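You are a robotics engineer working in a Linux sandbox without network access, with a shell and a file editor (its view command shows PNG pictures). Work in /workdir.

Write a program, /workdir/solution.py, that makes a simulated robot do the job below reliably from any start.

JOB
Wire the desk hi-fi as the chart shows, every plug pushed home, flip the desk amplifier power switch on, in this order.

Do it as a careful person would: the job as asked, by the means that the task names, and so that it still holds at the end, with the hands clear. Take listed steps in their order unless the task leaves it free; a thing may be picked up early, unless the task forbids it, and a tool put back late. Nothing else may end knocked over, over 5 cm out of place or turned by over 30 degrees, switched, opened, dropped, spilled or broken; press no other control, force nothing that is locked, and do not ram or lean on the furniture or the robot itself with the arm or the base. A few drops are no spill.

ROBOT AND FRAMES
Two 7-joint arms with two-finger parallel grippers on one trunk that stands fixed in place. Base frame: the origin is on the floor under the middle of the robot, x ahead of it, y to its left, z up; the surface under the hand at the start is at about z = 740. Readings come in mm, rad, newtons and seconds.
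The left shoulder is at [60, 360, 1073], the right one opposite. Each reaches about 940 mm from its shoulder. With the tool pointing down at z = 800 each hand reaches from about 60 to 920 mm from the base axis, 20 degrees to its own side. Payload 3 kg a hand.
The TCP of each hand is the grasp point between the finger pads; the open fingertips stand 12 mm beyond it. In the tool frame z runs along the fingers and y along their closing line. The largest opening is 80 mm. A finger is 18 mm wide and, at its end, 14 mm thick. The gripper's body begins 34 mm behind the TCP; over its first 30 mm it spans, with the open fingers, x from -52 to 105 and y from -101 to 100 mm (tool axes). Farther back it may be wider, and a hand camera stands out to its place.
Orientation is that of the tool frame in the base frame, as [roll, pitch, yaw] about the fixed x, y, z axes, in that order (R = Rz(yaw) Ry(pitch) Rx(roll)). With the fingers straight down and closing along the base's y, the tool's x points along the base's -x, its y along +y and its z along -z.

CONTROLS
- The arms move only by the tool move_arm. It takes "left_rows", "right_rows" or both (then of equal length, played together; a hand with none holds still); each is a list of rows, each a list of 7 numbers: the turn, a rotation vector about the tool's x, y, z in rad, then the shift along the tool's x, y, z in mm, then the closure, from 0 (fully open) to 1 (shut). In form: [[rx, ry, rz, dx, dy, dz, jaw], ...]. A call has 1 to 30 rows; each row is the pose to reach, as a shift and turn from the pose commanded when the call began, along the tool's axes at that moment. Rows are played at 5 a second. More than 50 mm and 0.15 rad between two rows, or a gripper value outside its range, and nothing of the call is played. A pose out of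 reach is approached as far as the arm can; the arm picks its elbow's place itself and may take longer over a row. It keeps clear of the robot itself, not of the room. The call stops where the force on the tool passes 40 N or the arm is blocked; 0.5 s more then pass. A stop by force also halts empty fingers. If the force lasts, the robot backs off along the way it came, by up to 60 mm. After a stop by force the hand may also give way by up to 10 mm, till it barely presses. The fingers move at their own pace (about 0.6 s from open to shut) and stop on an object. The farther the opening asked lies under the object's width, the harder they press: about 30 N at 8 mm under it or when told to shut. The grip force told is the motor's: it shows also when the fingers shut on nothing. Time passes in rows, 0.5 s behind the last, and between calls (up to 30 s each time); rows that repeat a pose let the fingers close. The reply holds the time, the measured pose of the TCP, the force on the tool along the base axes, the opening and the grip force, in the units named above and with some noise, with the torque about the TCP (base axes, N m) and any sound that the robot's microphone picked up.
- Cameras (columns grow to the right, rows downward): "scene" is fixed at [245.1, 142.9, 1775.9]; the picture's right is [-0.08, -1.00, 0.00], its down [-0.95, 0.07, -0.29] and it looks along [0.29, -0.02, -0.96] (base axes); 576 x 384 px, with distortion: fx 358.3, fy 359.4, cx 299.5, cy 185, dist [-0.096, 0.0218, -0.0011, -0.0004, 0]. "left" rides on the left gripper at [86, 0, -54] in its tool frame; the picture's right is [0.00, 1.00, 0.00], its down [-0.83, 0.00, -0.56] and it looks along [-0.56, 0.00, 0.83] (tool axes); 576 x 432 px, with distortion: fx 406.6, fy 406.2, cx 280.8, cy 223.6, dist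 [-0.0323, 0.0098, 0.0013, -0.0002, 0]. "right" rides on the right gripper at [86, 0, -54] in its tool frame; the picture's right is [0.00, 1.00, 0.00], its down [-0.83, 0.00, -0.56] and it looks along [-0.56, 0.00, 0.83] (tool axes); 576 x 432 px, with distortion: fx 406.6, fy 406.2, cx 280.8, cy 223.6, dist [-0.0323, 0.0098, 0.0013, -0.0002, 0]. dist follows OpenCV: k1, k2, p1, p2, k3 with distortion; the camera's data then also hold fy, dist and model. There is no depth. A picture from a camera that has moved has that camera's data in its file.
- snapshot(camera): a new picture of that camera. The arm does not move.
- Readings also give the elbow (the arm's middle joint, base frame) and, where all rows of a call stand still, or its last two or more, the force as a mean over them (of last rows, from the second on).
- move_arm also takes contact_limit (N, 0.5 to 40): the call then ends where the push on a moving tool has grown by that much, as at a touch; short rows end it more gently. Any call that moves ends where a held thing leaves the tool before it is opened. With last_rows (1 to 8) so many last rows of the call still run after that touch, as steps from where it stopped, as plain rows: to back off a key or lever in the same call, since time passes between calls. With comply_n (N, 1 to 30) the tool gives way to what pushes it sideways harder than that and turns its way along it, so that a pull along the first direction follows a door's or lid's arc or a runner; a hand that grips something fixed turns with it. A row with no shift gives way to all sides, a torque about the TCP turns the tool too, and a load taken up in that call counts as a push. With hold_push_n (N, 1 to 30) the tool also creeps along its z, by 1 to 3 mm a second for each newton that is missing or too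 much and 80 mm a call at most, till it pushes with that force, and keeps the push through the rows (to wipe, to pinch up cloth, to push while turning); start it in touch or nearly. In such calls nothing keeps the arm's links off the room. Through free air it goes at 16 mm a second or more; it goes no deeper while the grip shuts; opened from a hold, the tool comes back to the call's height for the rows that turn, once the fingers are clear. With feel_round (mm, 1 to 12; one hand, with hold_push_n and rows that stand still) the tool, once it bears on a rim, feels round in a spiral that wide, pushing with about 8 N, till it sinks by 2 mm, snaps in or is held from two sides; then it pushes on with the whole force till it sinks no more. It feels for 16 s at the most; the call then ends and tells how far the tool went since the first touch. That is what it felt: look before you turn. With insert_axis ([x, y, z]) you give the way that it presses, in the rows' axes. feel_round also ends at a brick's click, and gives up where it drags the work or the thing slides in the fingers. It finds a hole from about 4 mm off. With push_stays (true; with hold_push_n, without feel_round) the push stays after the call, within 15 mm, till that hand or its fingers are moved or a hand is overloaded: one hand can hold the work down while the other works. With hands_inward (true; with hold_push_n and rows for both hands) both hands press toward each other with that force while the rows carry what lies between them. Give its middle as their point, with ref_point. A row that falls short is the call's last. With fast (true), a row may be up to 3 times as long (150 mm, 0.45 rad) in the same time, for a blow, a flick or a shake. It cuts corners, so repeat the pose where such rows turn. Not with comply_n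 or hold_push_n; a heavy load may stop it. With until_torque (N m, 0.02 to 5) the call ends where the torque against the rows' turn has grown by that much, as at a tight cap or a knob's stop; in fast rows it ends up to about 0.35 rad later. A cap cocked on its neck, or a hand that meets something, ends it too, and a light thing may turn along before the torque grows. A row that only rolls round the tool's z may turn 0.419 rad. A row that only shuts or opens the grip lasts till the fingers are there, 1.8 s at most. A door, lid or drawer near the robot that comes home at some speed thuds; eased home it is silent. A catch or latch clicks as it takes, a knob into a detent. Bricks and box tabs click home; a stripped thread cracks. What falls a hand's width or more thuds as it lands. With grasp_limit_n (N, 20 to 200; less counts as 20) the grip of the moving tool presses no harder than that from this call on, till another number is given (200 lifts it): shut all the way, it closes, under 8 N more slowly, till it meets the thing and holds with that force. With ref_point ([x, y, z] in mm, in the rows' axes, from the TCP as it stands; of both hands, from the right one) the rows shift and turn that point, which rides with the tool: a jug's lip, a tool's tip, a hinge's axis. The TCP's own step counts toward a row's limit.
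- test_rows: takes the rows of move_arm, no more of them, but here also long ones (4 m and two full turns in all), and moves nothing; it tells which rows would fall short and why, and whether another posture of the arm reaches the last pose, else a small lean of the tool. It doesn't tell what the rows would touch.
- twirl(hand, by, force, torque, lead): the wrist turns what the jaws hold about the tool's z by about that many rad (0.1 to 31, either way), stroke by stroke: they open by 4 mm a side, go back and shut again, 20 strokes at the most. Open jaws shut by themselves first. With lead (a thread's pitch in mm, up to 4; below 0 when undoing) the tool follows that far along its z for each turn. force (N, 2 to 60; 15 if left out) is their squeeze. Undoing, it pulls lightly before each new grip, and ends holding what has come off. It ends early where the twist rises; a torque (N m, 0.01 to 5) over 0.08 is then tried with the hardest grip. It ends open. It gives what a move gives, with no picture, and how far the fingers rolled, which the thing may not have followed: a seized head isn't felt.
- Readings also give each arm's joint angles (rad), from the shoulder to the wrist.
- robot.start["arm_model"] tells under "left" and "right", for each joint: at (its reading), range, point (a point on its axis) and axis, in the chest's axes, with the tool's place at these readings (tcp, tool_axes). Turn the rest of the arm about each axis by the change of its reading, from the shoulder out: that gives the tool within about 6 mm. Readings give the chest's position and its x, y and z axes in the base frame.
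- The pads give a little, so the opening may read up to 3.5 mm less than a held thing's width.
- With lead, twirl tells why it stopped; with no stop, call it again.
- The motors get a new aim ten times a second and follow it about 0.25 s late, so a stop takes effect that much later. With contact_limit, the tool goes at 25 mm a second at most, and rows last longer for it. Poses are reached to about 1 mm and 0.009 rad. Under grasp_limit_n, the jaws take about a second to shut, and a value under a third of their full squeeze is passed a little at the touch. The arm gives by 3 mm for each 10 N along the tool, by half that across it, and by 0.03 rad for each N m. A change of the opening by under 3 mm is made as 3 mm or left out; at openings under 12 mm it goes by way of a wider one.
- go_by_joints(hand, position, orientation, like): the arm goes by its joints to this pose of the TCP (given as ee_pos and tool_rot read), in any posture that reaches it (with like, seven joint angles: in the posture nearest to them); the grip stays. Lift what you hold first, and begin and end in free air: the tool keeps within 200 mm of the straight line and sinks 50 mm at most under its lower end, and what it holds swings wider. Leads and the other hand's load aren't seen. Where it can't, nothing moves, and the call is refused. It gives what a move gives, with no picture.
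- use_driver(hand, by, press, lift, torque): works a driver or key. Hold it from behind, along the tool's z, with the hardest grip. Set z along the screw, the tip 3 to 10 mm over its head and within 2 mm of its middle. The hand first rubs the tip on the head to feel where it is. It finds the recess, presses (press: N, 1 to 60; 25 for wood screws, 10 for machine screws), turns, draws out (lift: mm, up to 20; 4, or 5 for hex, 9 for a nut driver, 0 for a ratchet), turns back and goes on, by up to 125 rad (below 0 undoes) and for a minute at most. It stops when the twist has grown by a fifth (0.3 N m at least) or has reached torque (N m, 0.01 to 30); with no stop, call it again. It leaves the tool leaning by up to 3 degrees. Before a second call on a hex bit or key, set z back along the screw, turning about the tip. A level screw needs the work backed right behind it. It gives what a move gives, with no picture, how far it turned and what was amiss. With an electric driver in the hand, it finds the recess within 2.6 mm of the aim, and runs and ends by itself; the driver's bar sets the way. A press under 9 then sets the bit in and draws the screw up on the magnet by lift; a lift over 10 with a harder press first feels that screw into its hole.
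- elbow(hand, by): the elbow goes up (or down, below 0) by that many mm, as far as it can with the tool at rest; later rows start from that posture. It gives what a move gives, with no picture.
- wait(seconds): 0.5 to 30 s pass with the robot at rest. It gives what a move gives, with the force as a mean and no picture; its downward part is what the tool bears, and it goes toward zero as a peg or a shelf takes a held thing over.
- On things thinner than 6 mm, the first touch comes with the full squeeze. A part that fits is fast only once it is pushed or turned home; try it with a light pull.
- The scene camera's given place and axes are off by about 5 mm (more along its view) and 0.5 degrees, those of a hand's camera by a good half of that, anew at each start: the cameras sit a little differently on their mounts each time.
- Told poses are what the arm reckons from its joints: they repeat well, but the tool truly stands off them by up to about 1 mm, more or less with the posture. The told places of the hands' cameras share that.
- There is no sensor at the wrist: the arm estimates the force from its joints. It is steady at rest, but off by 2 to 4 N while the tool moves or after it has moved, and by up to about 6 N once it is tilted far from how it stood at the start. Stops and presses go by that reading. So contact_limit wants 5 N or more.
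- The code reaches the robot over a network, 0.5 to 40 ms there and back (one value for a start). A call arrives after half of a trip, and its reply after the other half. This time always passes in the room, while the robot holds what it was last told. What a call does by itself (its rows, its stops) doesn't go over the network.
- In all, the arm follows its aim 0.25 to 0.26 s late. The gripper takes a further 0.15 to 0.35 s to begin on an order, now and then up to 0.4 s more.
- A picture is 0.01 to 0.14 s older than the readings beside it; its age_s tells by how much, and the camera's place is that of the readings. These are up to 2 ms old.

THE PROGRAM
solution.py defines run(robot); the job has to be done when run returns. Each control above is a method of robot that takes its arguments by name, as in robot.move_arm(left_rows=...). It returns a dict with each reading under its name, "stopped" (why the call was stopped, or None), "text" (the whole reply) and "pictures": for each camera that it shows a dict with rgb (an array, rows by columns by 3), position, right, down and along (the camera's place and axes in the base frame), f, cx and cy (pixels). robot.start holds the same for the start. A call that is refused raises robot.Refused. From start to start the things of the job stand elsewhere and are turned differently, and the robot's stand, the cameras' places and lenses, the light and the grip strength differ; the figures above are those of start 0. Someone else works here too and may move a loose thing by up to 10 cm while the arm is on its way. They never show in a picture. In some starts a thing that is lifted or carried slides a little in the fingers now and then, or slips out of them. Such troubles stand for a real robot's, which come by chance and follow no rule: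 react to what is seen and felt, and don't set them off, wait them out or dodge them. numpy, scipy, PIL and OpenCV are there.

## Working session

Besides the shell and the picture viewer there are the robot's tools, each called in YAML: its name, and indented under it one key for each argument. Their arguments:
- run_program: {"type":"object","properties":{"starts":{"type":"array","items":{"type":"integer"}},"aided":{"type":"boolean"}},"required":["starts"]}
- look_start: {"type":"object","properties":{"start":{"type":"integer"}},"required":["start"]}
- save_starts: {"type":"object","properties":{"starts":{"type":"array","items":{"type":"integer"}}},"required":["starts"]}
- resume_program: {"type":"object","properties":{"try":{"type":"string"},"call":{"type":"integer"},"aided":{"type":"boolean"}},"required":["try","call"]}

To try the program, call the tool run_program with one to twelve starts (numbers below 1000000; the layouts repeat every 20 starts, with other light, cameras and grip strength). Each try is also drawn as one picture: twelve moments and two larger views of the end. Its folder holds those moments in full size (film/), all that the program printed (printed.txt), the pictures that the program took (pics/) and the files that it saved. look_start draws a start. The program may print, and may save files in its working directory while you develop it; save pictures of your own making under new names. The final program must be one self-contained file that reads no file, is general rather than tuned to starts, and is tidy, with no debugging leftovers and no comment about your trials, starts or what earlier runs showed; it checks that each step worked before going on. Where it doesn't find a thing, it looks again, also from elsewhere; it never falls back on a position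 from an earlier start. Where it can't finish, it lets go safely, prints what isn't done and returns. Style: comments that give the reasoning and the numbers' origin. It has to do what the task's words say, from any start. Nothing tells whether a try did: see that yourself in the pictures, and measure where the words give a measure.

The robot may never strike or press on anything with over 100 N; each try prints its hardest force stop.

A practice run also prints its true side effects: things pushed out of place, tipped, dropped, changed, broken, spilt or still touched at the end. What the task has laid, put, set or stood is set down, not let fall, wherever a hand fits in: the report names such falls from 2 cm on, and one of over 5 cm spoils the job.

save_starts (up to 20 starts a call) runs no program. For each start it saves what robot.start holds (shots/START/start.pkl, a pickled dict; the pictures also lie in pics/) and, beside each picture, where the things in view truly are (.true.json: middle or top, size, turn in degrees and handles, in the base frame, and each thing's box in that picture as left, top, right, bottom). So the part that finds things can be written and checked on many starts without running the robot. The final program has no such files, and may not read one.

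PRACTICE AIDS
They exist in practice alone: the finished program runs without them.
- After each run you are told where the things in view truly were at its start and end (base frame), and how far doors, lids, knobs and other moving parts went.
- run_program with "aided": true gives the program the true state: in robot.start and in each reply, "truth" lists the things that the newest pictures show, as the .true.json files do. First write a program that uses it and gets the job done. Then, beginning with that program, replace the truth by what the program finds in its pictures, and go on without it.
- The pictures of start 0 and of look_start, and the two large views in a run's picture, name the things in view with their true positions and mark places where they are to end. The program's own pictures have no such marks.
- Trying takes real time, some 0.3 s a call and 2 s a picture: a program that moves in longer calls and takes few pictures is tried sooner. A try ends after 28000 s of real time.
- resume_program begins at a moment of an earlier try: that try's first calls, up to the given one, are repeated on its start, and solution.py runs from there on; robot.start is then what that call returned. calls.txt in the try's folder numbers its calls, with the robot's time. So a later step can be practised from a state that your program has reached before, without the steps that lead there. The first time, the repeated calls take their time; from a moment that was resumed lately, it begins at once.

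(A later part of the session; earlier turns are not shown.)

```bash
cd /workdir; cat src/d_plan.py
```

```text
# ---------------------------------------------------------------------------------------
# Planning
# ---------------------------------------------------------------------------------------

HOVER = DESK + 68.0         # TCP height at which fingers and a held plug pass over all cords
LOW_TIPS = 0.8              # fingertips this far over the desk hold a plug well below its axis
HIGH_TIPS = 5.3             # ... and this far over it they pass over a lying cord (4.5 to 5 thick)
PINCH_OPENING = 17.0        # round a cord

# The hand without its fingers, in the tool frame.
HAND_HULL = np.vstack([
    *[grid((-x, x), np.linspace(-100, 100, 21), [z]) for x, z in ((16.4, -34), (23, -60), (31, -90))],  # body
    grid([-52], (-16, 0, 16), (-45.5, -65, -85)),                                   # case on its front
    *[grid([x], (-22, 0, 22), [z]) for x, z in ((78, -63), (98, -49), (112, -69))],     # camera
    *[np.insert(circle(50, 16), 2, z, 1) for z in (-107, -140, -180)]])             # wrist

# firm: the plug will sit straight and deep enough in the fingers to be pushed home.
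# covered: its nose lies under another cord, which it would take along if lifted there.
Grasp = namedtuple('Grasp', 'cost tool opening firm covered')


def hand_points(opening, load=()):
    return np.vstack([HAND_HULL, finger_points(opening, 1), finger_points(opening, -1), *load])


def clearance(boxes, points):
    """Least distance of points (... x n x 3) from the boxes and the plugs in them."""
    least = np.full(points.shape[:-2], np.inf)
    for box in boxes.values():
        x, y, _ = np.moveaxis(box.pose.inverse()(points), -1, 0)
        for x0, x1, y0, y1, height in box.blocks():
            outside = np.maximum.reduce([x0 - x, x - x1, y0 - y, y - y1, points[..., 2] - DESK - height])
            least = np.minimum(least, outside.min(-1))
    return least


def headway(boxes, box, points):
    """How far these points can follow a sliding box before they meet another one."""
    others = {name: other for name, other in boxes.items() if other is not box}
    free = clearance(others, points + np.arange(SLIDE)[:, None, None] * box.pose.axes[:, 0]) > 0.5
    return float(np.cumprod(free).sum())


def between(a, b, shares):
    """Poses along the straight way from a to b."""
    turning = Rotation.from_matrix(a.axes.T @ b.axes).as_rotvec()
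    return [Pose(a.origin + share * (b.origin - a.origin), a.axes @ Rotation.from_rotvec(share * turning).as_matrix())
            for share in shares]


def distances(a, b):
    """Shift in mm and turn in rad between two poses."""
    return np.linalg.norm(b.origin - a.origin), Rotation.from_matrix(a.axes.T @ b.axes).magnitude()


def route(boxes, start, goal, points):
    """Poses that take the points (tool frame) to the goal: straight, else round by the front."""
    def room(poses):
        return clearance(boxes, np.array([pose(points) for pose in poses])).min()

    def detour(back_first, back_last, rise):
        height = max(start.origin[2], goal.origin[2]) + rise
        first, last = start.shifted([-back_first, 0, 0]), goal.shifted([-back_last, 0, 0])
        return [first, first.shifted(UP * (height - first.origin[2])),
                last.shifted(UP * (height - last.origin[2])), last, goal]

    def ways():
        yield [goal]
        backs = (0, 25, 60, 120)
        for choice in sorted(itertools.product(backs, backs, (0, 40, 150)), key=sum):
            yield detour(*choice)

    wanted = min(10.0, room([start]), room([goal])) - 0.5       # 10 covers the arm's lag in bends
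    best, best_room = None, -np.inf
    for way in ways():
        legs = [(a, b, distances(a, b)) for a, b in zip([start] + way, way)]
        way_room = min(room(between(a, b, np.linspace(0, 1, 2 + int(shift / 8 + turning / 0.08))))
                       for a, b, (shift, turning) in legs)
        if way_room > best_room:
            best, best_room = [b for _, b, (shift, turning) in legs if shift > 0.01 or turning > 1e-4], way_room
        if best_room >= wanted:
            break
    return best


def gripping_pose(plug, along, tilt, skew=0.0, tips=LOW_TIPS):
    """The tool about a lying plug, its lowest fingertip corner `tips` over the desk."""
    x, y, _ = plug([along, 0, 0])
    drop = 12.3 * np.cos(np.radians(tilt)) + 8.75 * abs(np.sin(np.radians(tilt)))
    return tool_pose([x, y, DESK + tips + drop], plug.heading + skew, tilt)


def plug_footprint(kind):
    """Points 1 apart that fill a plug as seen from above."""
    points = grid(np.arange(-kind.reach, kind.reach + 0.1), np.arange(-kind.width / 2, kind.width / 2 + 0.1), [0])
    x, y, _ = points.T
    on_pin = np.any([abs(y - pin) <= 2 for pin in kind.pins], 0)
    return points[np.where(x < kind.rear, abs(y) <= 4, (x <= kind.seat) | on_pin)]


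class Clutter:
    """How much room the other things on the desk leave round one plug."""

    def __init__(self, desk, colour, plug):
        self.desk = desk
        own = np.zeros(desk.SHAPE, np.uint8)
        index = np.clip(np.round(plug(plug_footprint(KINDS[colour]))[:, :2] - desk.corner).astype(int),
                        0, np.subtract(desk.SHAPE, 1))
        own[index[:, 0], index[:, 1]] = 1
        wide = cv2.dilate(own, np.ones((9, 9))) > 0     # a plug 14 high, seen aslant, looks larger
        brass = cv2.morphologyEx((desk.looks['brass'] > 0.6).astype(np.uint8), cv2.MORPH_OPEN, np.ones((2, 2))) > 0
        others = np.any([lead for name, lead in desk.leads.items() if name != colour], 0)
        # Blurred edges of a plug take on other colours, but only in slivers.
        others &= ~wide | (cv2.morphologyEx(others.astype(np.uint8), cv2.MORPH_OPEN, np.ones((3, 3))) > 0)
        things = others | ((desk.leads[colour] | brass) & ~wide)
        bodies = cv2.morphologyEx(things.astype(np.uint8), cv2.MORPH_OPEN, np.ones((9, 9))) > 0
        crossing = others & (cv2.erode(own, np.ones((3, 3))) > 0)
        hanging = np.zeros(desk.SHAPE, bool)       # a cord comes down to the desk some 130 from its socket
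        for name, box in filled_sockets(desk.boxes):
            hanging |= desk.leads[name] & (np.linalg.norm(desk.cells - desk.boxes[box].seat(name).origin[:2], axis=2) < 130)
        self.to_things = self.distance(things)
        self.to_tall_things = self.distance(bodies | (brass & ~wide) | crossing | (hanging & things))
        self.to_other_leads = self.distance(others | desk.unseen)

    @staticmethod
    def distance(mask):
        return cv2.distanceTransform((~mask).astype(np.uint8), cv2.DIST_L2, 5)

    def room(self, layer, tool, opening, strip=True):
        """Free distance round the fingertips, with or without the strip that they sweep in closing."""
        half = opening / 2 + 14.5
        tips = grid(np.linspace(-8.75, 8.75, 7), np.linspace(-half, half, int(half / 1.5)), [12.2])
        return float(self.desk.read(layer, tool(tips[strip | (abs(tips[:, 1]) > opening / 2 - 2)])).min())


def plan_grasps(desk, colour, plug, seat):
    """Ways to take a lying plug, best first."""
    kind, clutter = KINDS[colour], Clutter(desk, colour, plug)
    footprint = plug(plug_footprint(kind))
    nose = plug(grid(np.arange(kind.front, kind.reach + 5, 2), kind.pins, [0]))
    covered = desk.read(clutter.to_other_leads, nose).min() < 6
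    # Tilted fingers touch some 4 ahead of the TCP, so -8 centres them on a plug's body.
    alongs = (-5.5, -2.5, -9.0, -12.0) if kind is PHONO else (-9.0, -12.0, -15.0, -18.0, -20.0)
    grasps = []
    # Near the shoulder the wrist allows less tilt; upright, the fingertips can stand over a cord.
    stances = [(kind.tilt - less, LOW_TIPS) for less in (0, 3, 6, 9)] + [(5.0, HIGH_TIPS), (kind.tilt, HIGH_TIPS)]
    for along, skew, (tilt, tips) in itertools.product(alongs, (0, -10, 10, -20, 20, -32, 32, -45, 45), stances):
        tool = gripping_pose(plug, along, tilt, skew, tips)
        # Centre the jaws on the part of the plug that lies between the pads.
        local = Pose(tool([0, 0, 8]), turn(tool.heading)).inverse()(footprint)
        across = local[abs(local[:, 0]) < 13, 1]
        tool = tool.shifted(tool.axes[:, 1] * (across.max() + across.min()) / 2)
        seated = seat @ Pose(plug.origin, turn(plug.heading)).inverse() @ gripping_pose(plug, along, tilt)
        short = max(0, 2.5 - clearance(desk.boxes, seated(hand_points(kind.width))))
        # The jaws turn a plug square only if they bear on the middle of its body.
        most_skew = 20 if kind is PHONO else 10 * (along >= -12)
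        firm = tips == LOW_TIPS and abs(skew) <= most_skew and short <= kind.spare
        for gap, gap_cost in ((8.0, 0), (5.0, 3), (3.0, 8)):
            opening = np.ptp(across) + 2 * gap
            room = clutter.room(clutter.to_things if tips == LOW_TIPS else clutter.to_tall_things, tool, opening)
            if room < 2:
                continue
            room = min(room, clearance(desk.boxes, tool(hand_points(opening))) - 1)
            if room < 2:
                continue
            cost = (gap_cost + 0.4 * abs(skew) + 0.7 * abs(along - alongs[0]) + 25 * np.exp(-room / 4)
                    + (10 * (short > 0) + 2 * short if firm else 50)
                    + (kind.tilt - tilt if tips == LOW_TIPS else 10 + tilt / 2))
            grasps.append(Grasp(cost, tool, opening, firm, covered))
    return sorted(grasps, key=lambda grasp: grasp.cost)


def hanging_cord(colour, sockets):
    """Outline of a lead's stiff cord where it stands out over the desk from one or two sockets."""
    if len(sockets) == 1:
        return np.float32([sockets[0][:2], sockets[0][:2] - (120, 0)])
    right, left = sorted((socket[:2] for socket in sockets), key=lambda socket: socket[1])
    radius = (left[1] - right[1]) / 2
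    legs = 40 + (CORD_LENGTHS[colour] - np.pi * radius) / 2         # the cord begins 40 from the face
    bow = (left + right) / 2 - (legs, 0) + circle(radius, 24)[6:19]
    return np.float32([left + (99, 0), *bow, right + (99, 0)])


def hanging_cords(boxes, plugged):
    """The outlines for all leads, if these sockets, as (colour, name of box), are filled."""
    ends = {colour: [boxes[name].socket(colour).origin for name in names if (colour, name) in plugged]
            for colour, names in CHART.items()}
    return [hanging_cord(colour, sockets) for colour, sockets in ends.items() if sockets]


def depth_in(outline, point):
    """How far a point lies inside an outline; outside it is negative."""
    return cv2.pointPolygonTest(outline, (float(point[0]), float(point[1])), True)


def is_ringed(cords, point):
    return any(depth_in(cord, point) > 0 for cord in cords)


def is_trapped(cords, point, socket):
    """Within a closed lead, its socket outside: carried there, it would drag that lead and its boxes along."""
    return any(depth_in(cord, point) > 0 > depth_in(cord, socket) for cord in cords)


def hindrance(cords, colour, point, socket):
    """What hanging cords add to the work of taking a plug, in extra handlings to be expected.

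    The open fingers reach some 22 beyond its sides.
    """
    gaps = np.array([max(abs(depth_in(cord, point)) - KINDS[colour].width / 2, 0) for cord in cords])
    return 2 * np.exp(-(gaps / 27) ** 2).sum() + 0.4 * is_ringed(cords, point) + 3 * is_trapped(cords, point, socket)


def filled_sockets(boxes):
    return frozenset((colour, box.name) for box in boxes.values() for colour in box.filled)


def partner_of(socket):
    colour, name = socket
    return colour, next(other for other in CHART[colour] if other != name)


def rank_sockets(boxes, plugs):
    """For each socket with a known plug: the hindrance of the best order that begins with it."""
    sockets = {(colour, name): boxes[name].socket(colour).origin for colour in CHART for name in CHART[colour]}

    def trailed(key):
        """A light plug goes a third of the way to where its cord, 95 wide, would have it beside its partner."""
        plug, first = plugs[key].origin, sockets[partner_of(key)]
        beside = first + [-90, np.copysign(95, sockets[key][1] - first[1]), 0]
        return plug + (beside - plug) * (0.33 if KINDS[key[0]] is PHONO else 0.0)

    def cost(key, plugged):
        place = trailed(key) if partner_of(key) in plugs and partner_of(key) in plugged else plugs[key].origin
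        return hindrance(cords_of(plugged), key[0], place, sockets[key]) + least(plugged | {key})

    @lru_cache(None)
    def cords_of(plugged):
        return hanging_cords(boxes, plugged)

    @lru_cache(None)
    def least(plugged):
        return min((cost(key, plugged) for key in plugs if key not in plugged), default=0.0)

    return {key: cost(key, filled_sockets(boxes)) for key in plugs}


def free_spots(desk, colour, plug, seat):
    """Where to lay a plug so that it can be taken firmly, best first: before its socket, clear of other leads."""
    kind, clutter = KINDS[colour], Clutter(desk, colour, plug)
    cords = hanging_cords(desk.boxes, filled_sockets(desk.boxes))
    # Within 130 of the face even the shortest cord is slack with its other end plugged in.
    spots = [Pose([*seat([-x, y, 0])[:2], LYING], seat.axes)
             for x, y in grid(np.arange(55, 120, 8), np.arange(-96, 97, 8))]

    def cost(spot):
        room = min(clutter.room(clutter.to_other_leads, gripping_pose(spot, kind.grip, kind.tilt), kind.width + 10),
                   desk.read(clutter.to_other_leads, spot(plug_footprint(kind))).min())
        return (200 * np.exp(-room / 8) + 100 * hindrance(cords, colour, spot.origin, seat.origin)
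                + 0.6 * abs(seat.inverse()(spot.origin)[1]) + 0.3 * abs(distances(spot, plug)[0] - 50))

    return sorted(spots, key=cost)


def plan_drags(desk, colour, plug, seat):
    """Ways to draw a plug free by its cord, best first, as the opening and the tool's poses."""
    def ways(pinch, piece, stiff):
        """To a free spot, first out backwards from under what lies on it; else just away. With their costs."""
        for (rank, spot), back in itertools.product(enumerate(spots), (40, 0)):
            goal = Pose(spot.origin, turn(plug.heading + stiff * np.clip(wrap(spot.heading - plug.heading), -25, 25)))
            yield 0.3 * rank + 5 * (back == 0), pinch.shifted(-back * ahead(plug.heading)), goal @ plug.inverse() @ pinch
        for pull, aside in itertools.product((70, 40), (0, 40, -40, 80, -80)):
            yield 80 - pull / 2, pinch, pinch.shifted(-pull * ahead(piece.heading + aside))

    def works(pinch, way, length, opening):
        path = np.linspace(way[0].origin, way[1].origin, 8)
        pulls = distances(way[1], plug)[0] - distances(way[0], plug)[0] > 0.5 * distances(*way)[0]
        slack = all(np.linalg.norm(path - anchor, axis=1).max() < 0.8 * (CORD_LENGTHS[colour] - length)
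                    for anchor in anchors)
        sides = {tuple(depth_in(cord, point) > -15 for cord in cords if len(cord) > 2) for point in (pinch.origin, *path)}
        return ((length <= stiff_length or pulls) and slack and len(sides) == 1
                and min(clearance(desk.boxes, pose(hand_points(opening))) for pose in way) > 3)

    stiff_length = 35       # only so short a piece of cord can push its plug, or turn it a little
    clutter, cords = Clutter(desk, colour, plug), hanging_cords(desk.boxes, filled_sockets(desk.boxes))
    anchors = [box.seat(colour)([-KINDS[colour].reach, 0, 0]) for box in desk.boxes.values() if colour in box.filled]
    pieces = list(zip(itertools.count(0, 5), desk.cord(colour, plug, 130)))[3::2]
    spots, drags = free_spots(desk, colour, plug, seat)[:80], []
    # As a last resort, a cord that runs alongside is pinched and drawn along with it.
    for (length, piece), (opening, alone) in itertools.product(pieces, ((PINCH_OPENING, True), (28.0, False))):
        # A pinch is the same either way round; the camera is kept on the robot's side.
        pinch = gripping_pose(piece @ Pose([0, 0, 0], turn(180 * (abs(piece.heading) > 90))), 0, 5)
        room = min(clutter.room(clutter.to_other_leads, pinch, opening, alone),
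                   clearance(desk.boxes, pinch(hand_points(opening))))
        if room < 2 or desk.read(desk.looks[colour], piece.origin) < 0.4:
            continue
        for cost, *way in ways(pinch, piece, length <= stiff_length):
            if works(pinch, way, length, opening):
                cost += 25 * np.exp(-room / 4) + 0.3 * length + 20 * (not alone)
                drags.append((cost, opening, pinch, *(pose.shifted(5 * UP) for pose in way)))
                break
    return [drag[1:] for drag in sorted(drags, key=lambda drag: drag[0])]
```

```bash
cd /workdir; cat src/e_arm.py
```

```text
# ---------------------------------------------------------------------------------------
# Moving
# ---------------------------------------------------------------------------------------

GIVE = 0.4      # mm that the arm yields to each N of a level push


class Setback(Exception):
    """A step did not work; the hand is got clear, and the job goes on with a new look."""


class Snag(Setback):
    """A carried lead pulls on something."""


class Arm:
    """One arm with its gripper and camera."""

    def __init__(self, robot, side):
        self.robot, self.side, self.reading = robot, side, robot.start
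        self.sign = 1 if side == 'left' else -1
        self.asked = self.opening
        told = robot.start['pictures'][side]
        axes = np.array([told['right'], told['down'], told['along']], float).T
        self.mount = self.told_mount = self.pose.inverse() @ Pose(told['position'], axes)
        self.hue = None         # of the desk, as this camera shows it
        self.load = ()          # points of the held plug in the tool frame
        self.snapped = False    # whether a snap or click has been heard since this was last cleared

    @property
    def pose(self):
        return Pose(self.reading[self.side + '_ee_pos'],
                    Rotation.from_euler('xyz', self.reading[self.side + '_tool_rot']).as_matrix())

    @property
    def opening(self):
        return float(self.reading[self.side + '_opening'])

    @property
    def force(self):
        return np.array(self.reading[self.side + '_ft_force'], float)

    @property
    def squeezes(self):
        return self.reading[self.side + '_grasp_force'] > 5

    @property
    def joints(self):
        return np.array(self.reading[self.side + '_joint angles'], float)

    def rows(self, start, poses):
        steps = [start.inverse() @ pose for pose in poses]
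        closure = float(np.clip(1 - self.asked / 80, 0, 1))
        return [[*Rotation.from_matrix(step.axes).as_rotvec().tolist(), *step.origin.tolist(), closure]
                for step in steps]

    def play(self, rows, **options):
        self.reading = self.robot.move_arm(**{self.side + '_rows': rows}, **options)
        self.snapped |= bool(re.search(r'heard:.*(snap|click)', self.reading['text']))
        if 'left the tool' in (self.reading['stopped'] or ''):
            self.load = ()
        return self.reading['stopped']

    def move(self, *poses, step=45.0, touch=None):
        """Go through the poses, easing into each, at `step` mm a row at most.

        With touch (N) the move ends at a contact and tells so; other stops are setbacks.
        """
        start = last = self.pose
        path = []
        for pose in poses:
            shift, turning = distances(last, pose)
            shares = np.linspace(0, 1, 2 + int(1.5 * max(shift / step, turning / 0.14)))[1:]
            path += between(last, pose, shares if touch else shares * shares * (3 - 2 * shares))
            last = pose
        path += [last] * (not touch)       # a picture may be 0.14 s old, so end at rest
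        while path:
            part, path = path[:30], path[30:]
            stopped = self.play(self.rows(start, part), **({'contact_limit': touch} if touch else {}))
            if stopped and touch and 'force' in stopped:
                return True
            if stopped:
                raise Setback(stopped)
            start = part[-1]
        shift, turning = distances(self.pose, last)
        if shift > 12 or turning > 0.1:
            raise Setback(f'the {self.side} hand fell short of its aim')
        return False

    def travel(self, boxes, goal, opening=None):
        """Go to a pose by a way that keeps the hand and its load off the boxes."""
        if not len(self.load) and self.pose.origin[2] < DESK + 120 and goal.origin[2] > DESK + 150:
            self.withdraw(boxes, DESK + 190)
        self.asked = self.asked if opening is None else opening
        points = np.vstack([hand_points(self.opening, self.load), hand_points(max(self.asked, self.opening))])
        way = route(boxes, self.pose, goal, points)
        if len(self.load):
            self.carry(*way)
        else:       # slowly among the boxes, in case one is not where it was seen
            self.move(*way, step=45.0 if min(self.pose.origin[2], goal.origin[2]) > DESK + 220 else 25.0)

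    def catches(self, *poses, limit):
        """Move by feel; tells whether something held the hand back. Free, it reads within 4 of nothing."""
        return self.move(*poses, step=20.0, touch=limit) or self.force[2] < -6

    def carry(self, *poses, limit=9.0):
        """Move a lead. The lightest box slides from 12 on, and its front lifts from 8."""
        if self.catches(*poses, limit=limit):
            raise Snag('the lead has caught on something')

    def withdraw(self, boxes, height):
        """Rise from among the cords with open jaws.

        A cord can catch on the ledge above a pad; it comes off when the hand sinks and the jaws open wide.
        """
        low = self.pose
        for back, opening in ((4, None), (15, 50), (40, 35), (0, 70), (25, PINCH_OPENING)):
            if opening:
                self.lower(low)
                if clearance(boxes, low(hand_points(opening))) > 0:
                    self.grip(opening)
            if not self.catches(low.shifted(UP * (height - low.origin[2]) - back * ahead(low.heading)), limit=6.0):
                return
        self.lower(low)
        raise Setback(f'the {self.side} hand is caught in a cord')

    def unwind(self, goal):
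        """Go by joints to a pose high up, in the posture of the start: over many moves the joints wind up."""
        like = np.array(self.robot.start[self.side + '_joint angles'])
        if abs(self.joints - like)[[0, 2, 4]].max() > 0.9 and self.pose.origin[2] > DESK + 260:
            self.reading = self.robot.go_by_joints(
                hand=self.side, position=goal.origin.tolist(), like=like.tolist(),
                orientation=Rotation.from_matrix(goal.axes).as_euler('xyz').tolist())

    def reaches(self, *poses):
        """test_rows also counts on a wrist turned over, which the arm does not find on its way.

        Without that, the arm model lets the fingers lean outwards by 27 on the desk at 460
        from the shoulder, and by 0.08 less for each mm nearer, 0.09 more for each mm higher.
        """
        for pose in poses:
            outwards = pose.origin[:2] - (60, 360 * self.sign)
            reach = np.linalg.norm(outwards)
            lean = np.degrees(np.arcsin(pose.axes[:2, 2] @ outwards / reach))
            if lean > 27 + 0.08 * (reach - 460) + 0.09 * (pose.origin[2] - DESK - 15):
                return False
        text = self.robot.test_rows(**{self.side + '_rows': self.rows(self.pose, poses)})['text']
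        return text.startswith('every row is in reach')

    def jaws(self, opening):
        """Work the jaws alone; the rows outlast their delay (0.75 s) and their travel."""
        self.asked = opening
        stopped = self.play(self.rows(self.pose, [self.pose] * 4))
        if stopped and 'left the tool' not in stopped:      # that is told also of a plug that was only brushed
            raise Setback(stopped)

    def grip(self, opening):
        """Work the jaws among cords: by steps of 4, rising off whatever a fingertip rides up on.

        A cord wedged under a fingertip at full speed throws the hand up with over 100 N.
        """
        free, step = self.force[2], np.copysign(4, opening - self.opening)
        for part in np.arange(max(self.opening + step, 12), max(opening, 12), step):     # no small steps under 12
            self.jaws(part)
            if self.force[2] - free > 4:
                self.rise_off(free)
            elif self.opening > part + 1.5:     # they have met the plug
                break
        self.jaws(opening)

    def release(self, on_desk=True):
        self.load = ()
        (self.grip if on_desk else self.jaws)(max(self.opening + 13, PINCH_OPENING))

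    def rise_off(self, free):
        """Rise till the hand bears on nothing; `free` is the upward force read then."""
        for _ in range(5):
            self.move(self.pose.shifted(UP * (0.8 + 0.3 * max(self.force[2] - free, 0))))       # it gives 0.3 mm per N
            if self.force[2] - free < 3.5:
                return

    def lower(self, goal):
        """Go down to a pose, the last 18 mm by feel; tells how far above it the hand ended."""
        if self.pose.origin[2] > goal.origin[2] + 19:
            self.move(goal.shifted(18 * UP), step=20.0)
        free = self.force[2]
        if self.move(goal, step=5.0, touch=6.0) or self.force[2] - free > 3.5:
            self.rise_off(free)
        return self.pose.origin[2] - goal.origin[2]

    def push(self, inward, way, free, height):
        """Push in short steps till something snaps or clicks, then ease off.

        The hand goes no further than `way`, and pushes no harder than 28 over `free`: plugs
        and switches take 25 at most. A plug jams when it is cocked by 5, and the hand sinks
        as it pushes. So each step makes for `height` and gives way to side forces.
        """
        def beyond(force, limit):
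            return force - np.clip(force, -limit, limit)

        start, left = self.pose.origin, np.cross(UP, inward)
        for _ in range(50):
            force, rest = self.force - free, way - (self.pose.origin - start) @ inward
            if self.snapped or -force @ inward > 28 or rest < 0.5:
                break
            rise = np.clip(height - self.pose.origin[2], -2, 2) + GIVE * beyond(force[2], 6)
            self.move(self.pose.shifted(min(2.0, rest + 0.5, GIVE * (31 + force @ inward)) * inward
                                        + rise * UP + GIVE * beyond(force @ left, 2.5) * left))
        self.move(self.pose.shifted(0.8 * GIVE * ((self.force - free) @ inward) * inward))

    def view(self):
        picture = self.robot.snapshot(camera=self.side)['pictures'][self.side]
        return View(picture, self.pose, self.mount, self.opening, self.hue)
```

```bash
cd /workdir; cat src/f_job.py
```

```text
# ---------------------------------------------------------------------------------------
# The job
# ---------------------------------------------------------------------------------------

class Job:
    """A socket is named by (colour, name of its box)."""

    def __init__(self, robot):
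        self.robot = robot
        self.arms = {side: Arm(robot, side) for side in ('left', 'right')}
        self.arm = self.arms['right']
        self.boxes = {}
        self.loose = {colour: [] for colour in CHART}       # where plugs were last seen lying
        self.edge = -np.inf             # x of the desk's front edge, once it has been seen
        self.troubles = Counter()       # setbacks so far, by socket
        self.entangled = set()          # sockets whose plug is to be drawn free by its cord first
        self.crowded = set()            # lying plugs that another lead may shift when that is moved
        self.failed_grasps = []
        self.missed_plug = Pose([0, 0, 0])
        self.picked_at = None
        self.switched_on = False

    # -- hands ---------------------------------------------------------------------------

    def park(self, arm):
        """High up before its own shoulder, out of the other hand's way."""
        rest = tool_pose([400, 390 * arm.sign, 1080], 0, 0)
        if distances(arm.pose, rest)[0] > 20:
            arm.travel(self.boxes, rest, 80)
            self.attempt(arm.unwind, rest)

    def use(self, arm):
        self.arm = arm
        self.park(self.other_arm)
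        return arm

    @property
    def other_arm(self):
        return self.arms['left' if self.arm.side == 'right' else 'right']

    def arm_for(self, place):
        """Both hands reach to 50 past the middle; more of the sockets lie on the left."""
        return self.arms['left' if place[1] > 20 else 'right']

    def get_clear(self):
        """After a setback: lay what is held back where it was, and rise off the desk by feel."""
        arm = self.arm
        if len(arm.load):
            self.attempt(self.set_down, self.picked_at)
        if arm.squeezes:
            arm.release()
        self.park(arm)

    # -- looking -------------------------------------------------------------------------

    def face_x(self, place):
        """x of the foremost box face within the hand's half width of a place."""
        gaps = {box: abs(box.pose.origin[1] - place[1]) - box.type.width / 2 for box in self.boxes.values()}
        return min(box.pose.origin[0] for box, gap in gaps.items() if gap <= max(100, min(gaps.values())))

    def survey(self, names):
        """Find boxes from high up, where each camera sees 700 mm of the row; else from other places."""
        missing = list(names)
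        for x, left_y, right_y in ((410, 300, -200), (470, 450, -330), (350, 200, -90)):
            views = []
            for side, y in (('right', right_y), ('left', left_y)):
                self.arms[side].travel(self.boxes, tool_pose([x, y, 1080], 0, 5), 80)
                views.append(self.arms[side].view())
            for name in list(missing):
                box = self.boxes.get(name) or Box(name, None)
                empty = [colour for colour in box.type.sockets if colour not in box.filled]
                pose = find_box(views, name, empty, [other for other in self.boxes.values() if other is not box])
                if pose:
                    box.pose, self.boxes[name] = pose, box
                    missing.remove(name)
            if not missing:
                return
        raise Setback('not found: ' + ', '.join(missing))

    def calibrate(self, arm):
        """Look at the desk and the pads against it; elsewhere if leads behind them spoil their outline."""
        for y in (300, 360, 420, 240):
            y *= arm.sign
            arm.travel(self.boxes, tool_pose([self.face_x([0, y]) - 150, y, 900], 0, -30), 80)
            view = arm.view()
            arm.hue, mount = view.hue, calibrate_mount(view.picture, arm.told_mount, arm.opening)
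            if mount:
                arm.mount = mount
                return
        print(f'The {arm.side} camera is used as told: its pads did not show clearly.')

    def look_down(self, place):
        """Map the desk from 320 above a place, and note the plugs. The hand stays 40 over the speakers."""
        arm = self.arm if place[1] * self.arm.sign > -70 else self.use(self.other_arm)
        poses = [tool_pose([x, place[1], DESK + 230], 0, -28)
                 for x in np.clip(place[0] + 35, 380, self.face_x(place) - 60) - np.arange(0, 200, 30)]
        pose = next(filter(arm.reaches, poses), None)
        if not pose:
            return None
        arm.travel(self.boxes, pose, 80)
        desk = DeskMap(arm.view(), self.boxes, place)
        self.edge = desk.edge or self.edge
        for colour in CHART:
            seen = desk.plugs(colour) if self.open_sockets(colour) else []
            places = [place, *(plug.origin for plug in seen)]
            kept = [plug for plug in self.loose[colour]
                    if not desk.shows(plug) and np.linalg.norm((places - plug.origin)[:, :2], axis=1).min() > 30]
            self.loose[colour] = seen + kept
            self.crowded.update(plug for plug in seen for other, _ in self.open_sockets()
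                                if other != colour and desk.crowds(other, colour, plug))
        return desk

    def look_for_plugs(self, offsets):
        """Look before the sockets, from left to right, for as long as a plug of their colour is missing."""
        places = []
        for offset, (colour, name) in itertools.product(offsets, self.open_sockets()):
            place = self.boxes[name].socket(colour).origin + [*offset, 0]
            if (len(self.loose[colour]) < len(self.open_sockets(colour))
                    and all(np.linalg.norm(place - other) > 100 for other in places)):
                places.append(place)
                self.look_down(place)

    def known_plugs(self):
        """The lying plug for each open socket, shared out so that no cord will cross itself."""
        known = {}
        for colour in CHART:
            sockets = self.open_sockets(colour)
            plugs = self.loose[colour][:len(sockets)]
            if len(plugs) == 2:
                left = plugs[0].axes[:, 1] + plugs[1].axes[:, 1] + [0, 0.5, 0]
                plugs.sort(key=lambda plug: -plug.origin @ left)
            elif plugs:
                sockets.sort(key=lambda socket: distances(self.boxes[socket[1]].socket(colour), plugs[0])[0])
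            known.update(zip(sockets, plugs))
        return known

    def look_at_socket(self, socket, aside=0.0):
        """From so near that what is left of the camera's error counts for little."""
        self.arm.travel(self.boxes, tool_pose(socket([-62, aside, 60]), socket.heading, 8),
                        None if len(self.arm.load) else 80)
        return self.arm.view()

    def locate_socket(self, colour, box):
        """Measure an empty socket anew, with the hand that will fill it; tells whether it showed."""
        for aside in (0, 25, -25):
            socket = measure_socket(self.look_at_socket(box.socket(colour), aside), box, colour)
            if socket:
                box.place(colour, socket)
                return True
        return False

    def locate_plug(self, colour, box):
        """The pose of the plug in a socket; None if the socket shows empty. The box is placed anew by either."""
        for aside in (0, 25, -25):
            view = self.look_at_socket(box.socket(colour), aside)
            socket = measure_socket(view, box, colour)
            if socket:
                box.place(colour, socket)
                return None
            plug = fit_plugged(view, colour, box.seat(colour))
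            if plug:
                x, y, _ = plug([KINDS[colour].seat, 0, 0])
                box.place(colour, Pose([x, y, SOCKET_HEIGHT], box.pose.axes))
                return plug
        return box.seat(colour)      # cords hide both; pressing will tell

    # -- moving plugs --------------------------------------------------------------------

    def choose_grasp(self, desk, colour, plug, box):
        """The best grasp that a hand reaches and that has not failed before; else None."""
        def cost(grasp):
            return grasp.cost + sum(15 for tool in self.failed_grasps
                                    if distances(tool, grasp.tool)[0] < 5 and distances(tool, grasp.tool)[1] < 0.1)

        # Reach depends on the hand's turn, so only the best grasp of each is asked about.
        grasps = sorted(plan_grasps(desk, colour, plug, box.seat(colour)), key=cost, reverse=True)
        grasps = sorted({(*grasp.tool.axes[:, 2].round(3), grasp.firm): grasp for grasp in grasps}.values(), key=cost)
        at_socket = tool_pose(box.socket(colour)([-20, 0, 8]), box.pose.heading, KINDS[colour].tilt)
        for firm, arm, grasp in itertools.product((True, False), (self.arm, self.other_arm), grasps):
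            poses = [grasp.tool.shifted(45 * UP), grasp.tool] + [at_socket] * firm
            if (grasp.firm or not firm) and self.use(arm).reaches(*poses):
                return grasp._replace(firm=firm)
        return None

    def take(self, colour, plug, grasp):
        """Grasp a lying plug; gives its pose in the tool frame, and whether the fingers got right down."""
        arm, kind, tool = self.arm, KINDS[colour], grasp.tool
        arm.travel(self.boxes, tool.shifted(UP * (HOVER - tool.origin[2])), max(grasp.opening, 40))
        # The plug may have been moved meanwhile. From here its side shows better than from
        # above, but a raised plug looks further ahead than it is.
        seen = fit_plug(arm.view(), colour, plug, (8, 4, 0, 6, 0), (1, 0.7, 1, 3, 1), doubts=(2, 3, 1, 5, 1))
        # If it is missed twice in one place, it has stayed there, under a cord or on its side.
        if not seen and distances(plug, self.missed_plug)[0] > 15:
            self.missed_plug = plug
            raise Setback(f'the {colour} plug does not show where it was')
        x, y, _ = plug.inverse()((seen or plug).origin)
        shift = plug.axes @ [np.clip(x, -2, 1), y, 0]
        placed, tool = plug.shifted(shift), tool.shifted(shift)
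        arm.jaws(grasp.opening)
        self.failed_grasps.append(tool)
        if tool([0, 0, 12.2])[2] + arm.lower(tool) > DESK + 12:
            raise Setback(f'the fingers met something above the {colour} plug')
        arm.grip(0)
        # The pads give, so a plug reads up to 3.5 under its width.
        if not kind.width - 4 < arm.opening < kind.width + 1:
            on_its_side = kind is BANANA and arm.opening < 20
            arm.grip(grasp.opening)
            if on_its_side:
                self.topple(placed)
            raise Setback(f'the fingers did not close squarely on the {colour} plug')
        self.failed_grasps.pop()
        self.loose[colour].remove(plug)
        along = (placed.origin - arm.pose.origin) @ ahead(arm.pose.heading)
        x, y, _ = arm.pose.origin + along * ahead(arm.pose.heading)
        held = arm.pose.inverse() @ Pose([x, y, LYING], turn(arm.pose.heading))
        arm.load, self.picked_at = [held(part) for part in plug_parts(kind)], arm.pose
        return held, arm.pose.origin[2] < tool.origin[2] + 2

    def topple(self, plug):
        """Lay a speaker plug flat that stands on its narrow side, 32 high, between the open fingers."""
        arm = self.arm
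        over = gripping_pose(Pose(plug.origin, turn(arm.pose.heading)), -3, 5, tips=21)
        ends = [over.shifted(side * (arm.opening / 2 + 16) * over.axes[:, 1]) for side in (-1, 1)]
        room, end = max((clearance(self.boxes, end(hand_points(arm.opening))), side) for side, end in enumerate(ends))
        if room > 3:
            arm.carry(arm.pose.shifted(20 * UP), over, ends[end])

    def lift(self, height, covered):
        """Up to a height, first backing out from under a cord, a box's edge or a plug in it."""
        arm = self.arm
        points = hand_points(arm.opening, arm.load)
        for back in (30, 50) if covered else (0, 15, 30, 50):
            out = arm.pose.shifted(-back * ahead(arm.pose.heading) + UP * min(back, 5))
            rise = between(out, out.shifted(UP * (height - out.origin[2])), np.linspace(0, 1, 8))
            if clearance(self.boxes, np.array([pose(points) for pose in rise])).min() > 4:
                break
        arm.carry(*[out] * (back > 0), rise[-1], limit=6.5)

    def set_down(self, tool):
        """Lay the held plug on the desk and let go of it."""
        arm = self.arm
        if arm.pose.origin[2] > tool.origin[2] + 15:
            arm.travel(self.boxes, tool.shifted(30 * UP))
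        arm.lower(tool.shifted(UP))
        arm.release()
        arm.withdraw(self.boxes, HOVER)

    def drag(self, desk, colour, plug, box):
        """Draw a plug to a free spot by its cord, under any that lie over it; False if there is no way."""
        drags = plan_drags(desk, colour, plug, box.seat(colour))
        for arm, (opening, pinch, *way) in itertools.product((self.arm, self.other_arm), drags):
            if self.use(arm).reaches(pinch.shifted(45 * UP), pinch, *way):
                break
        else:
            return False
        arm.travel(self.boxes, pinch.shifted(UP * (HOVER - pinch.origin[2])), opening)
        if arm.lower(pinch) > 3:
            raise Setback(f'the fingers met something above the {colour} cord')
        arm.grip(0)
        if arm.opening < 0.4:
            raise Setback(f'the fingers missed the {colour} cord')
        self.loose[colour].clear()
        arm.carry(*way)
        self.set_down(way[-1].shifted(-4 * UP))
        return True

    # -- plugging in ---------------------------------------------------------------------

    def measure_hold(self, colour, box, held, aside):
        """The plug's pose in the fingers, seen before its socket against the desk; None if hidden.

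        The plug points down here, its tip still some 10 over the cords that hang from sockets.
        """
        arm, socket = self.arm, box.socket(colour)
        x = min(socket.origin[0], self.face_x(socket.origin) + 10) - 100
        arm.travel(self.boxes, tool_pose([x, socket.origin[1] + aside, HOVER + 12], socket.heading, -12))
        view = arm.view()
        plug = fit_held_plug(view, colour, view.tool @ held)
        return plug and view.tool.inverse() @ plug

    def feel_in(self, kind, home, rise, beyond):
        """Bring the held plug's pin to its hole, aiming `rise` higher, and push, to `beyond` past home at most.

        Tells whether it went in; if not, the hand backs off.
        """
        def gap():
            return (home.origin - arm.pose.origin) @ inward

        arm, inward, aim, height = self.arm, ahead(home.heading), home.shifted(rise * UP), home.origin[2] + 0.5
        arm.travel(self.boxes, aim.shifted(-(kind.pin + 22) * inward))
        arm.carry(aim.shifted(-(kind.pin + 8) * inward))
        free, arm.snapped = arm.force, False
        # The face's distance is the least sure of all measures, to about 5.
        arm.move(aim.shifted(min(beyond, 5) * inward), step=1.5, touch=6.0)
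        # A socket grips the last 0.7 of a pin, so a touch at its full length is one on the rim.
        if gap() < 0.95 * kind.pin:
            arm.push(inward, gap() + beyond, free, height)
        if not arm.snapped and gap() > 0.6 * kind.pin:
            sank = arm.play(arm.rows(arm.pose, [arm.pose] * 10), hold_push_n=10, feel_round=4,
                            insert_axis=(inward @ arm.pose.axes).tolist())
            arm.push(inward, min(gap() + beyond, np.inf if sank else 7), free, height)
        if not arm.snapped and gap() < 0.6 * kind.pin and gap() + beyond > 2:       # jammed, mostly by drooping
            arm.push(inward, gap() + beyond, free, height + 2)
        return arm.snapped or beyond < 0 and gap() + beyond < 2

    def insert(self, colour, box, gripped, ringed):
        """Put the held plug into its socket and let go of it.

        Within the ring of another lead it goes straight there, so as not to lift that ring.
        """
        arm, kind = self.arm, KINDS[colour]
        for go, (aside, rise) in enumerate(((0, 0), (15, -2), (-15, 2))):
            if go:      # a failed push may have shifted the box
                self.locate_socket(colour, box)
            held = self.measure_hold(colour, box, gripped, aside) if go or not ringed else None
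            if arm.opening < kind.width - 4:
                arm.load = ()
                raise Setback(f'the {colour} plug slipped out of the fingers')
            if not held and go:     # at first it may only be a cord lying across that hides it
                raise Setback(f'the {colour} plug has turned in the fingers')
            held, seat = held or gripped, box.seat(colour)
            arm.load = [held(part) for part in plug_parts(kind)]
            home = seat @ held.inverse()
            hand = home(hand_points(arm.opening))
            room = clearance(self.boxes, hand)
            if room < -kind.spare or home(HAND_HULL)[:, 2].min() < DESK + 15:
                raise Setback(f'the {colour} plug sits too askew in the fingers')
            # If the hand would meet a box first, it stops short, and the plug is pressed home afterwards.
            entered = self.feel_in(kind, home, rise, headway(self.boxes, box, hand) if room > 0.5 else room - 1.5)
            slid = max((arm.pose.origin - home.origin) @ seat.axes[:, 0], 0)
            box.pose = box.pose.shifted(slid * seat.axes[:, 0])
            # A plug that withstands a light pull is in its socket, if not yet home.
            if entered or arm.move(arm.pose.shifted(-25 * seat.axes[:, 0]), step=2.5, touch=7.0):
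                box.filled.add(colour)
                return self.let_go()
        raise Setback(f'the {colour} plug did not find its socket')

    def let_go(self):
        arm = self.arm
        arm.release(on_desk=False)
        arm.withdraw(self.boxes, arm.pose.origin[2] + 30)

    def press_home(self, colour, box, plug, rise):
        """Push on the back of a plug's body, the fingers shut on its strain relief; tells whether it was there."""
        arm, kind, inward = self.arm, KINDS[colour], box.pose.axes[:, 0]
        # The fingers' leading corners, 13 ahead of the TCP and 8 under it, come down 3 behind the body.
        back = plug([kind.rear - 3, 0, 0])
        tool = tool_pose(back - 13 * inward + 7 * UP, box.pose.heading, kind.tilt)
        arm.travel(self.boxes, tool.shifted(30 * UP), 24)
        if arm.lower(tool) > 4:
            raise Setback(f'the fingers met something above the {colour} plug')
        arm.snapped = False
        arm.jaws(0)
        found, start = arm.opening > 0.4, arm.pose.origin
        if found:
            # Held level, the plug has the 3 and up to its pin's length to go before the box slides.
            way = min(3 + kind.pin + SLIDE, headway(self.boxes, box, tool(hand_points(arm.opening))))
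            arm.push(inward, way, arm.force, start[2] + SOCKET_HEIGHT - back[2] + rise)
            box.pose = box.pose.shifted(max((arm.pose.origin - start) @ inward - 3, 0) * inward)
        self.let_go()
        return found

    def confirm(self, colour, box, snapped=True):
        """See that a plug is in its socket, and press it till it has snapped; strike it off if it has gone.

        The last 3 of its way do not show, but a plug that withstands four straight presses is home.
        """
        for rise in (0.5, 2.5, -1.5, 1.5, None):
            plug = self.locate_plug(colour, box)
            if plug and (snapped or rise is None):
                return
            if not (plug and self.press_home(colour, box, plug, rise)):
                box.filled.remove(colour)
                raise Setback(f'the {colour} plug is not in the {box.name}')
            snapped = self.arm.snapped

    def check_empty(self, colour, box):
        """Measure a socket before its plug is touched: a setback may have shifted the box or left the plug in it."""
        if self.locate_socket(colour, box):
            return
        if fit_plugged(self.look_at_socket(box.socket(colour)), colour, box.seat(colour)):
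            box.filled.add(colour)
            self.loose[colour].clear()
            self.confirm(colour, box, False)
        else:
            self.survey([box.name])
        raise Setback(f'the {colour} socket of the {box.name} did not show empty')

    def connect(self, desk, colour, plug, box, grasp):
        """Take a plug to its socket, or to a free spot if it does not sit firmly enough for that."""
        held, deep = self.take(colour, plug, grasp)
        if grasp.firm and deep:
            ringed = is_ringed(hanging_cords(self.boxes, filled_sockets(self.boxes)), plug.origin)
            self.lift(SOCKET_HEIGHT + 8 if ringed else HOVER, grasp.covered)
            self.insert(colour, box, held, ringed)
            self.confirm(colour, box, self.arm.snapped)
        else:
            self.lift(HOVER, grasp.covered)
            spots = [spot @ held.inverse() for spot in free_spots(desk, colour, plug, box.seat(colour))[:10]]
            self.set_down(next(filter(self.arm.reaches, spots), self.picked_at))

    # -- the steps in their order --------------------------------------------------------

    def open_sockets(self, colour=None):
        """The empty sockets from left to right, of one colour or of all."""
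        sockets = [(own, box.name) for box in self.boxes.values() for own in box.type.sockets
                   if own not in box.filled and colour in (own, None)]
        return sorted(sockets, key=lambda socket: -self.boxes[socket[1]].socket(socket[0]).origin[1])

    def recover_plugs(self):
        """No plug lies where plugs should: search more widely, and last in the sockets themselves."""
        self.look_for_plugs([(-130, 0), (-260, 0), (-130, -160), (-130, 160), (-280, -190), (-280, 190)])
        if self.known_plugs():
            return
        colour, name = min(self.open_sockets(), key=lambda socket: self.troubles[socket])
        self.troubles[colour, name] += 1
        self.use(self.arm_for(self.boxes[name].socket(colour).origin))
        self.check_empty(colour, self.boxes[name])
        raise Setback(f'no {colour} plug is to be seen')

    def wire_next(self):
        """Fill the socket that least hinders the rest; if no plug lies free, move one to where it will."""
        def in_view(key):
            return bool(desk and desk.centres(plugs[key]))

        def cost(key):
            # The long blue cord can hang over the desk's edge, and a nudge then sends it all to the floor.
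            urgency = 3 * (key[0] == 'blue') * ramp(plugs[key].origin[0] - self.edge, 140, 50)
            urgency += 2.5 * (plugs[key] in self.crowded and not put_off[key])
            # Each look changes the costs a little, so a plug in view is favoured more with every look.
            return (hindrances[key] - urgency + 0.5 * self.troubles[key] + put_off[key]
                    + 0.15 * (1 + looks[key]) * (not in_view(key)))

        self.look_for_plugs([(-150, -80), (-260, -80)])
        desk, put_off, looks = None, Counter(), Counter()
        for _ in range(30):
            plugs = self.known_plugs()
            if not plugs:
                return self.recover_plugs()
            hindrances = rank_sockets(self.boxes, plugs)
            socket = min(plugs, key=cost)
            colour, box, plug = socket[0], self.boxes[socket[1]], plugs[socket]
            seat = box.seat(colour).origin
            if not in_view(socket):
                looks[socket] += 1
                self.use(self.arm_for(seat))
                desk = self.look_down(plug.origin)
                continue
            self.use(self.arm_for(seat))
            grasp = self.choose_grasp(desk, colour, plug, box)
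            if not grasp:
                self.use(self.arm_for(seat))
            stuck = (not grasp or socket in self.entangled
                     or is_trapped(hanging_cords(self.boxes, filled_sockets(self.boxes)), plug.origin, seat))
            # Moving a plug to a free spot is one more handling; drawing it there often needs a second.
            extra, first = 3.0 if stuck else 1.5 * (not grasp.firm), not put_off[socket]
            put_off[socket] += extra
            if extra and first:
                continue
            try:
                self.entangled.discard(socket)
                self.troubles[socket] += bool(extra)
                if grasp and grasp.firm or np.linalg.norm(plug.origin - seat) < 55:
                    self.check_empty(colour, box)
                if stuck and self.drag(desk, colour, plug, box):
                    return
                if grasp:
                    return self.connect(desk, colour, plug, box, grasp)
            except Setback as trouble:
                self.troubles[socket] += 1
                if not stuck and (isinstance(trouble, Snag) or self.troubles[socket] % 3 == 0):
                    self.entangled.add(socket)
                raise
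        raise Setback('no plug can be got at')

    def check_wiring(self):
        """Look at every plug once more: a later cord may have pulled at it."""
        for box in sorted(self.boxes.values(), key=lambda box: -box.pose.origin[1]):
            for colour in sorted(box.filled, key=lambda colour: -box.type.sockets[colour]):
                self.use(self.arm_for(box.socket(colour).origin))
                self.confirm(colour, box)

    def lamp_is_lit(self):
        """Lit, the pilot lamp's 95 mm2 outshine the desk; unlit, all round it is darker by 0.5."""
        amplifier = self.boxes['amplifier'].pose
        view = self.look_at_socket(amplifier @ Pose(SWITCH_PIVOT - [20, 0, 0]))
        around = amplifier(LAMP + grid(np.arange(-10, 11), np.arange(-10, 11), [0]))
        return (view.tone_at(around)[:, 2] > 0.1).sum() > 30

    def flip_switch(self):
        """Push the lever away with the back of a shut finger, till it clicks.

        The hand is turned a quarter, so that its width does not meet the right speaker.
        """
        amplifier = self.boxes['amplifier'].pose
        pivot, inward = amplifier(SWITCH_PIVOT), amplifier.axes[:, 0]
        arm = self.use(self.arm_for(pivot))
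        if not self.lamp_is_lit():
            # The fingertips pass 8 over the pivot and meet the lever with the TCP 20 before it.
            start = tool_pose(pivot - 27 * inward + 20.5 * UP, amplifier.heading - 90, 0)
            arm.travel(self.boxes, start.shifted(-40 * inward + 15 * UP), 0)
            arm.move(start, step=15.0)
            arm.snapped = False
            arm.push(inward, 25, arm.force, start.origin[2])
            arm.move(start.shifted(-20 * inward + 15 * UP), step=15.0)
            if not self.lamp_is_lit():
                raise Setback('the pilot lamp has not come on')
        self.switched_on = True

    def step(self):
        if len(self.boxes) < len(BOX_TYPES):
            self.survey([name for name in BOX_TYPES if name not in self.boxes])
            for arm in self.arms.values():
                self.calibrate(arm)
        elif self.open_sockets():
            self.wire_next()
        else:
            self.check_wiring()
            self.flip_switch()

    def attempt(self, action, *arguments):
        try:
            action(*arguments)
            return True
        except (Setback, self.robot.Refused) as trouble:
            print('Setback:', trouble)
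            return False

    def run(self):
        setbacks = 0
        for _ in range(60):     # twelve steps would do; the rest is for moving plugs and new tries
            if self.switched_on or setbacks >= 20:
                break
            if not self.attempt(self.step):
                setbacks += 1
                self.attempt(self.get_clear)
        for arm in self.arms.values():
            self.attempt(self.park, arm)
        for colour, name in self.open_sockets():
            print(f'Not done: the {colour} plug is not in the {name}.')
        print('Wired and switched on.' if self.switched_on else 'Not done: the amplifier is not switched on.')


def run(robot):
    Job(robot).run()
```

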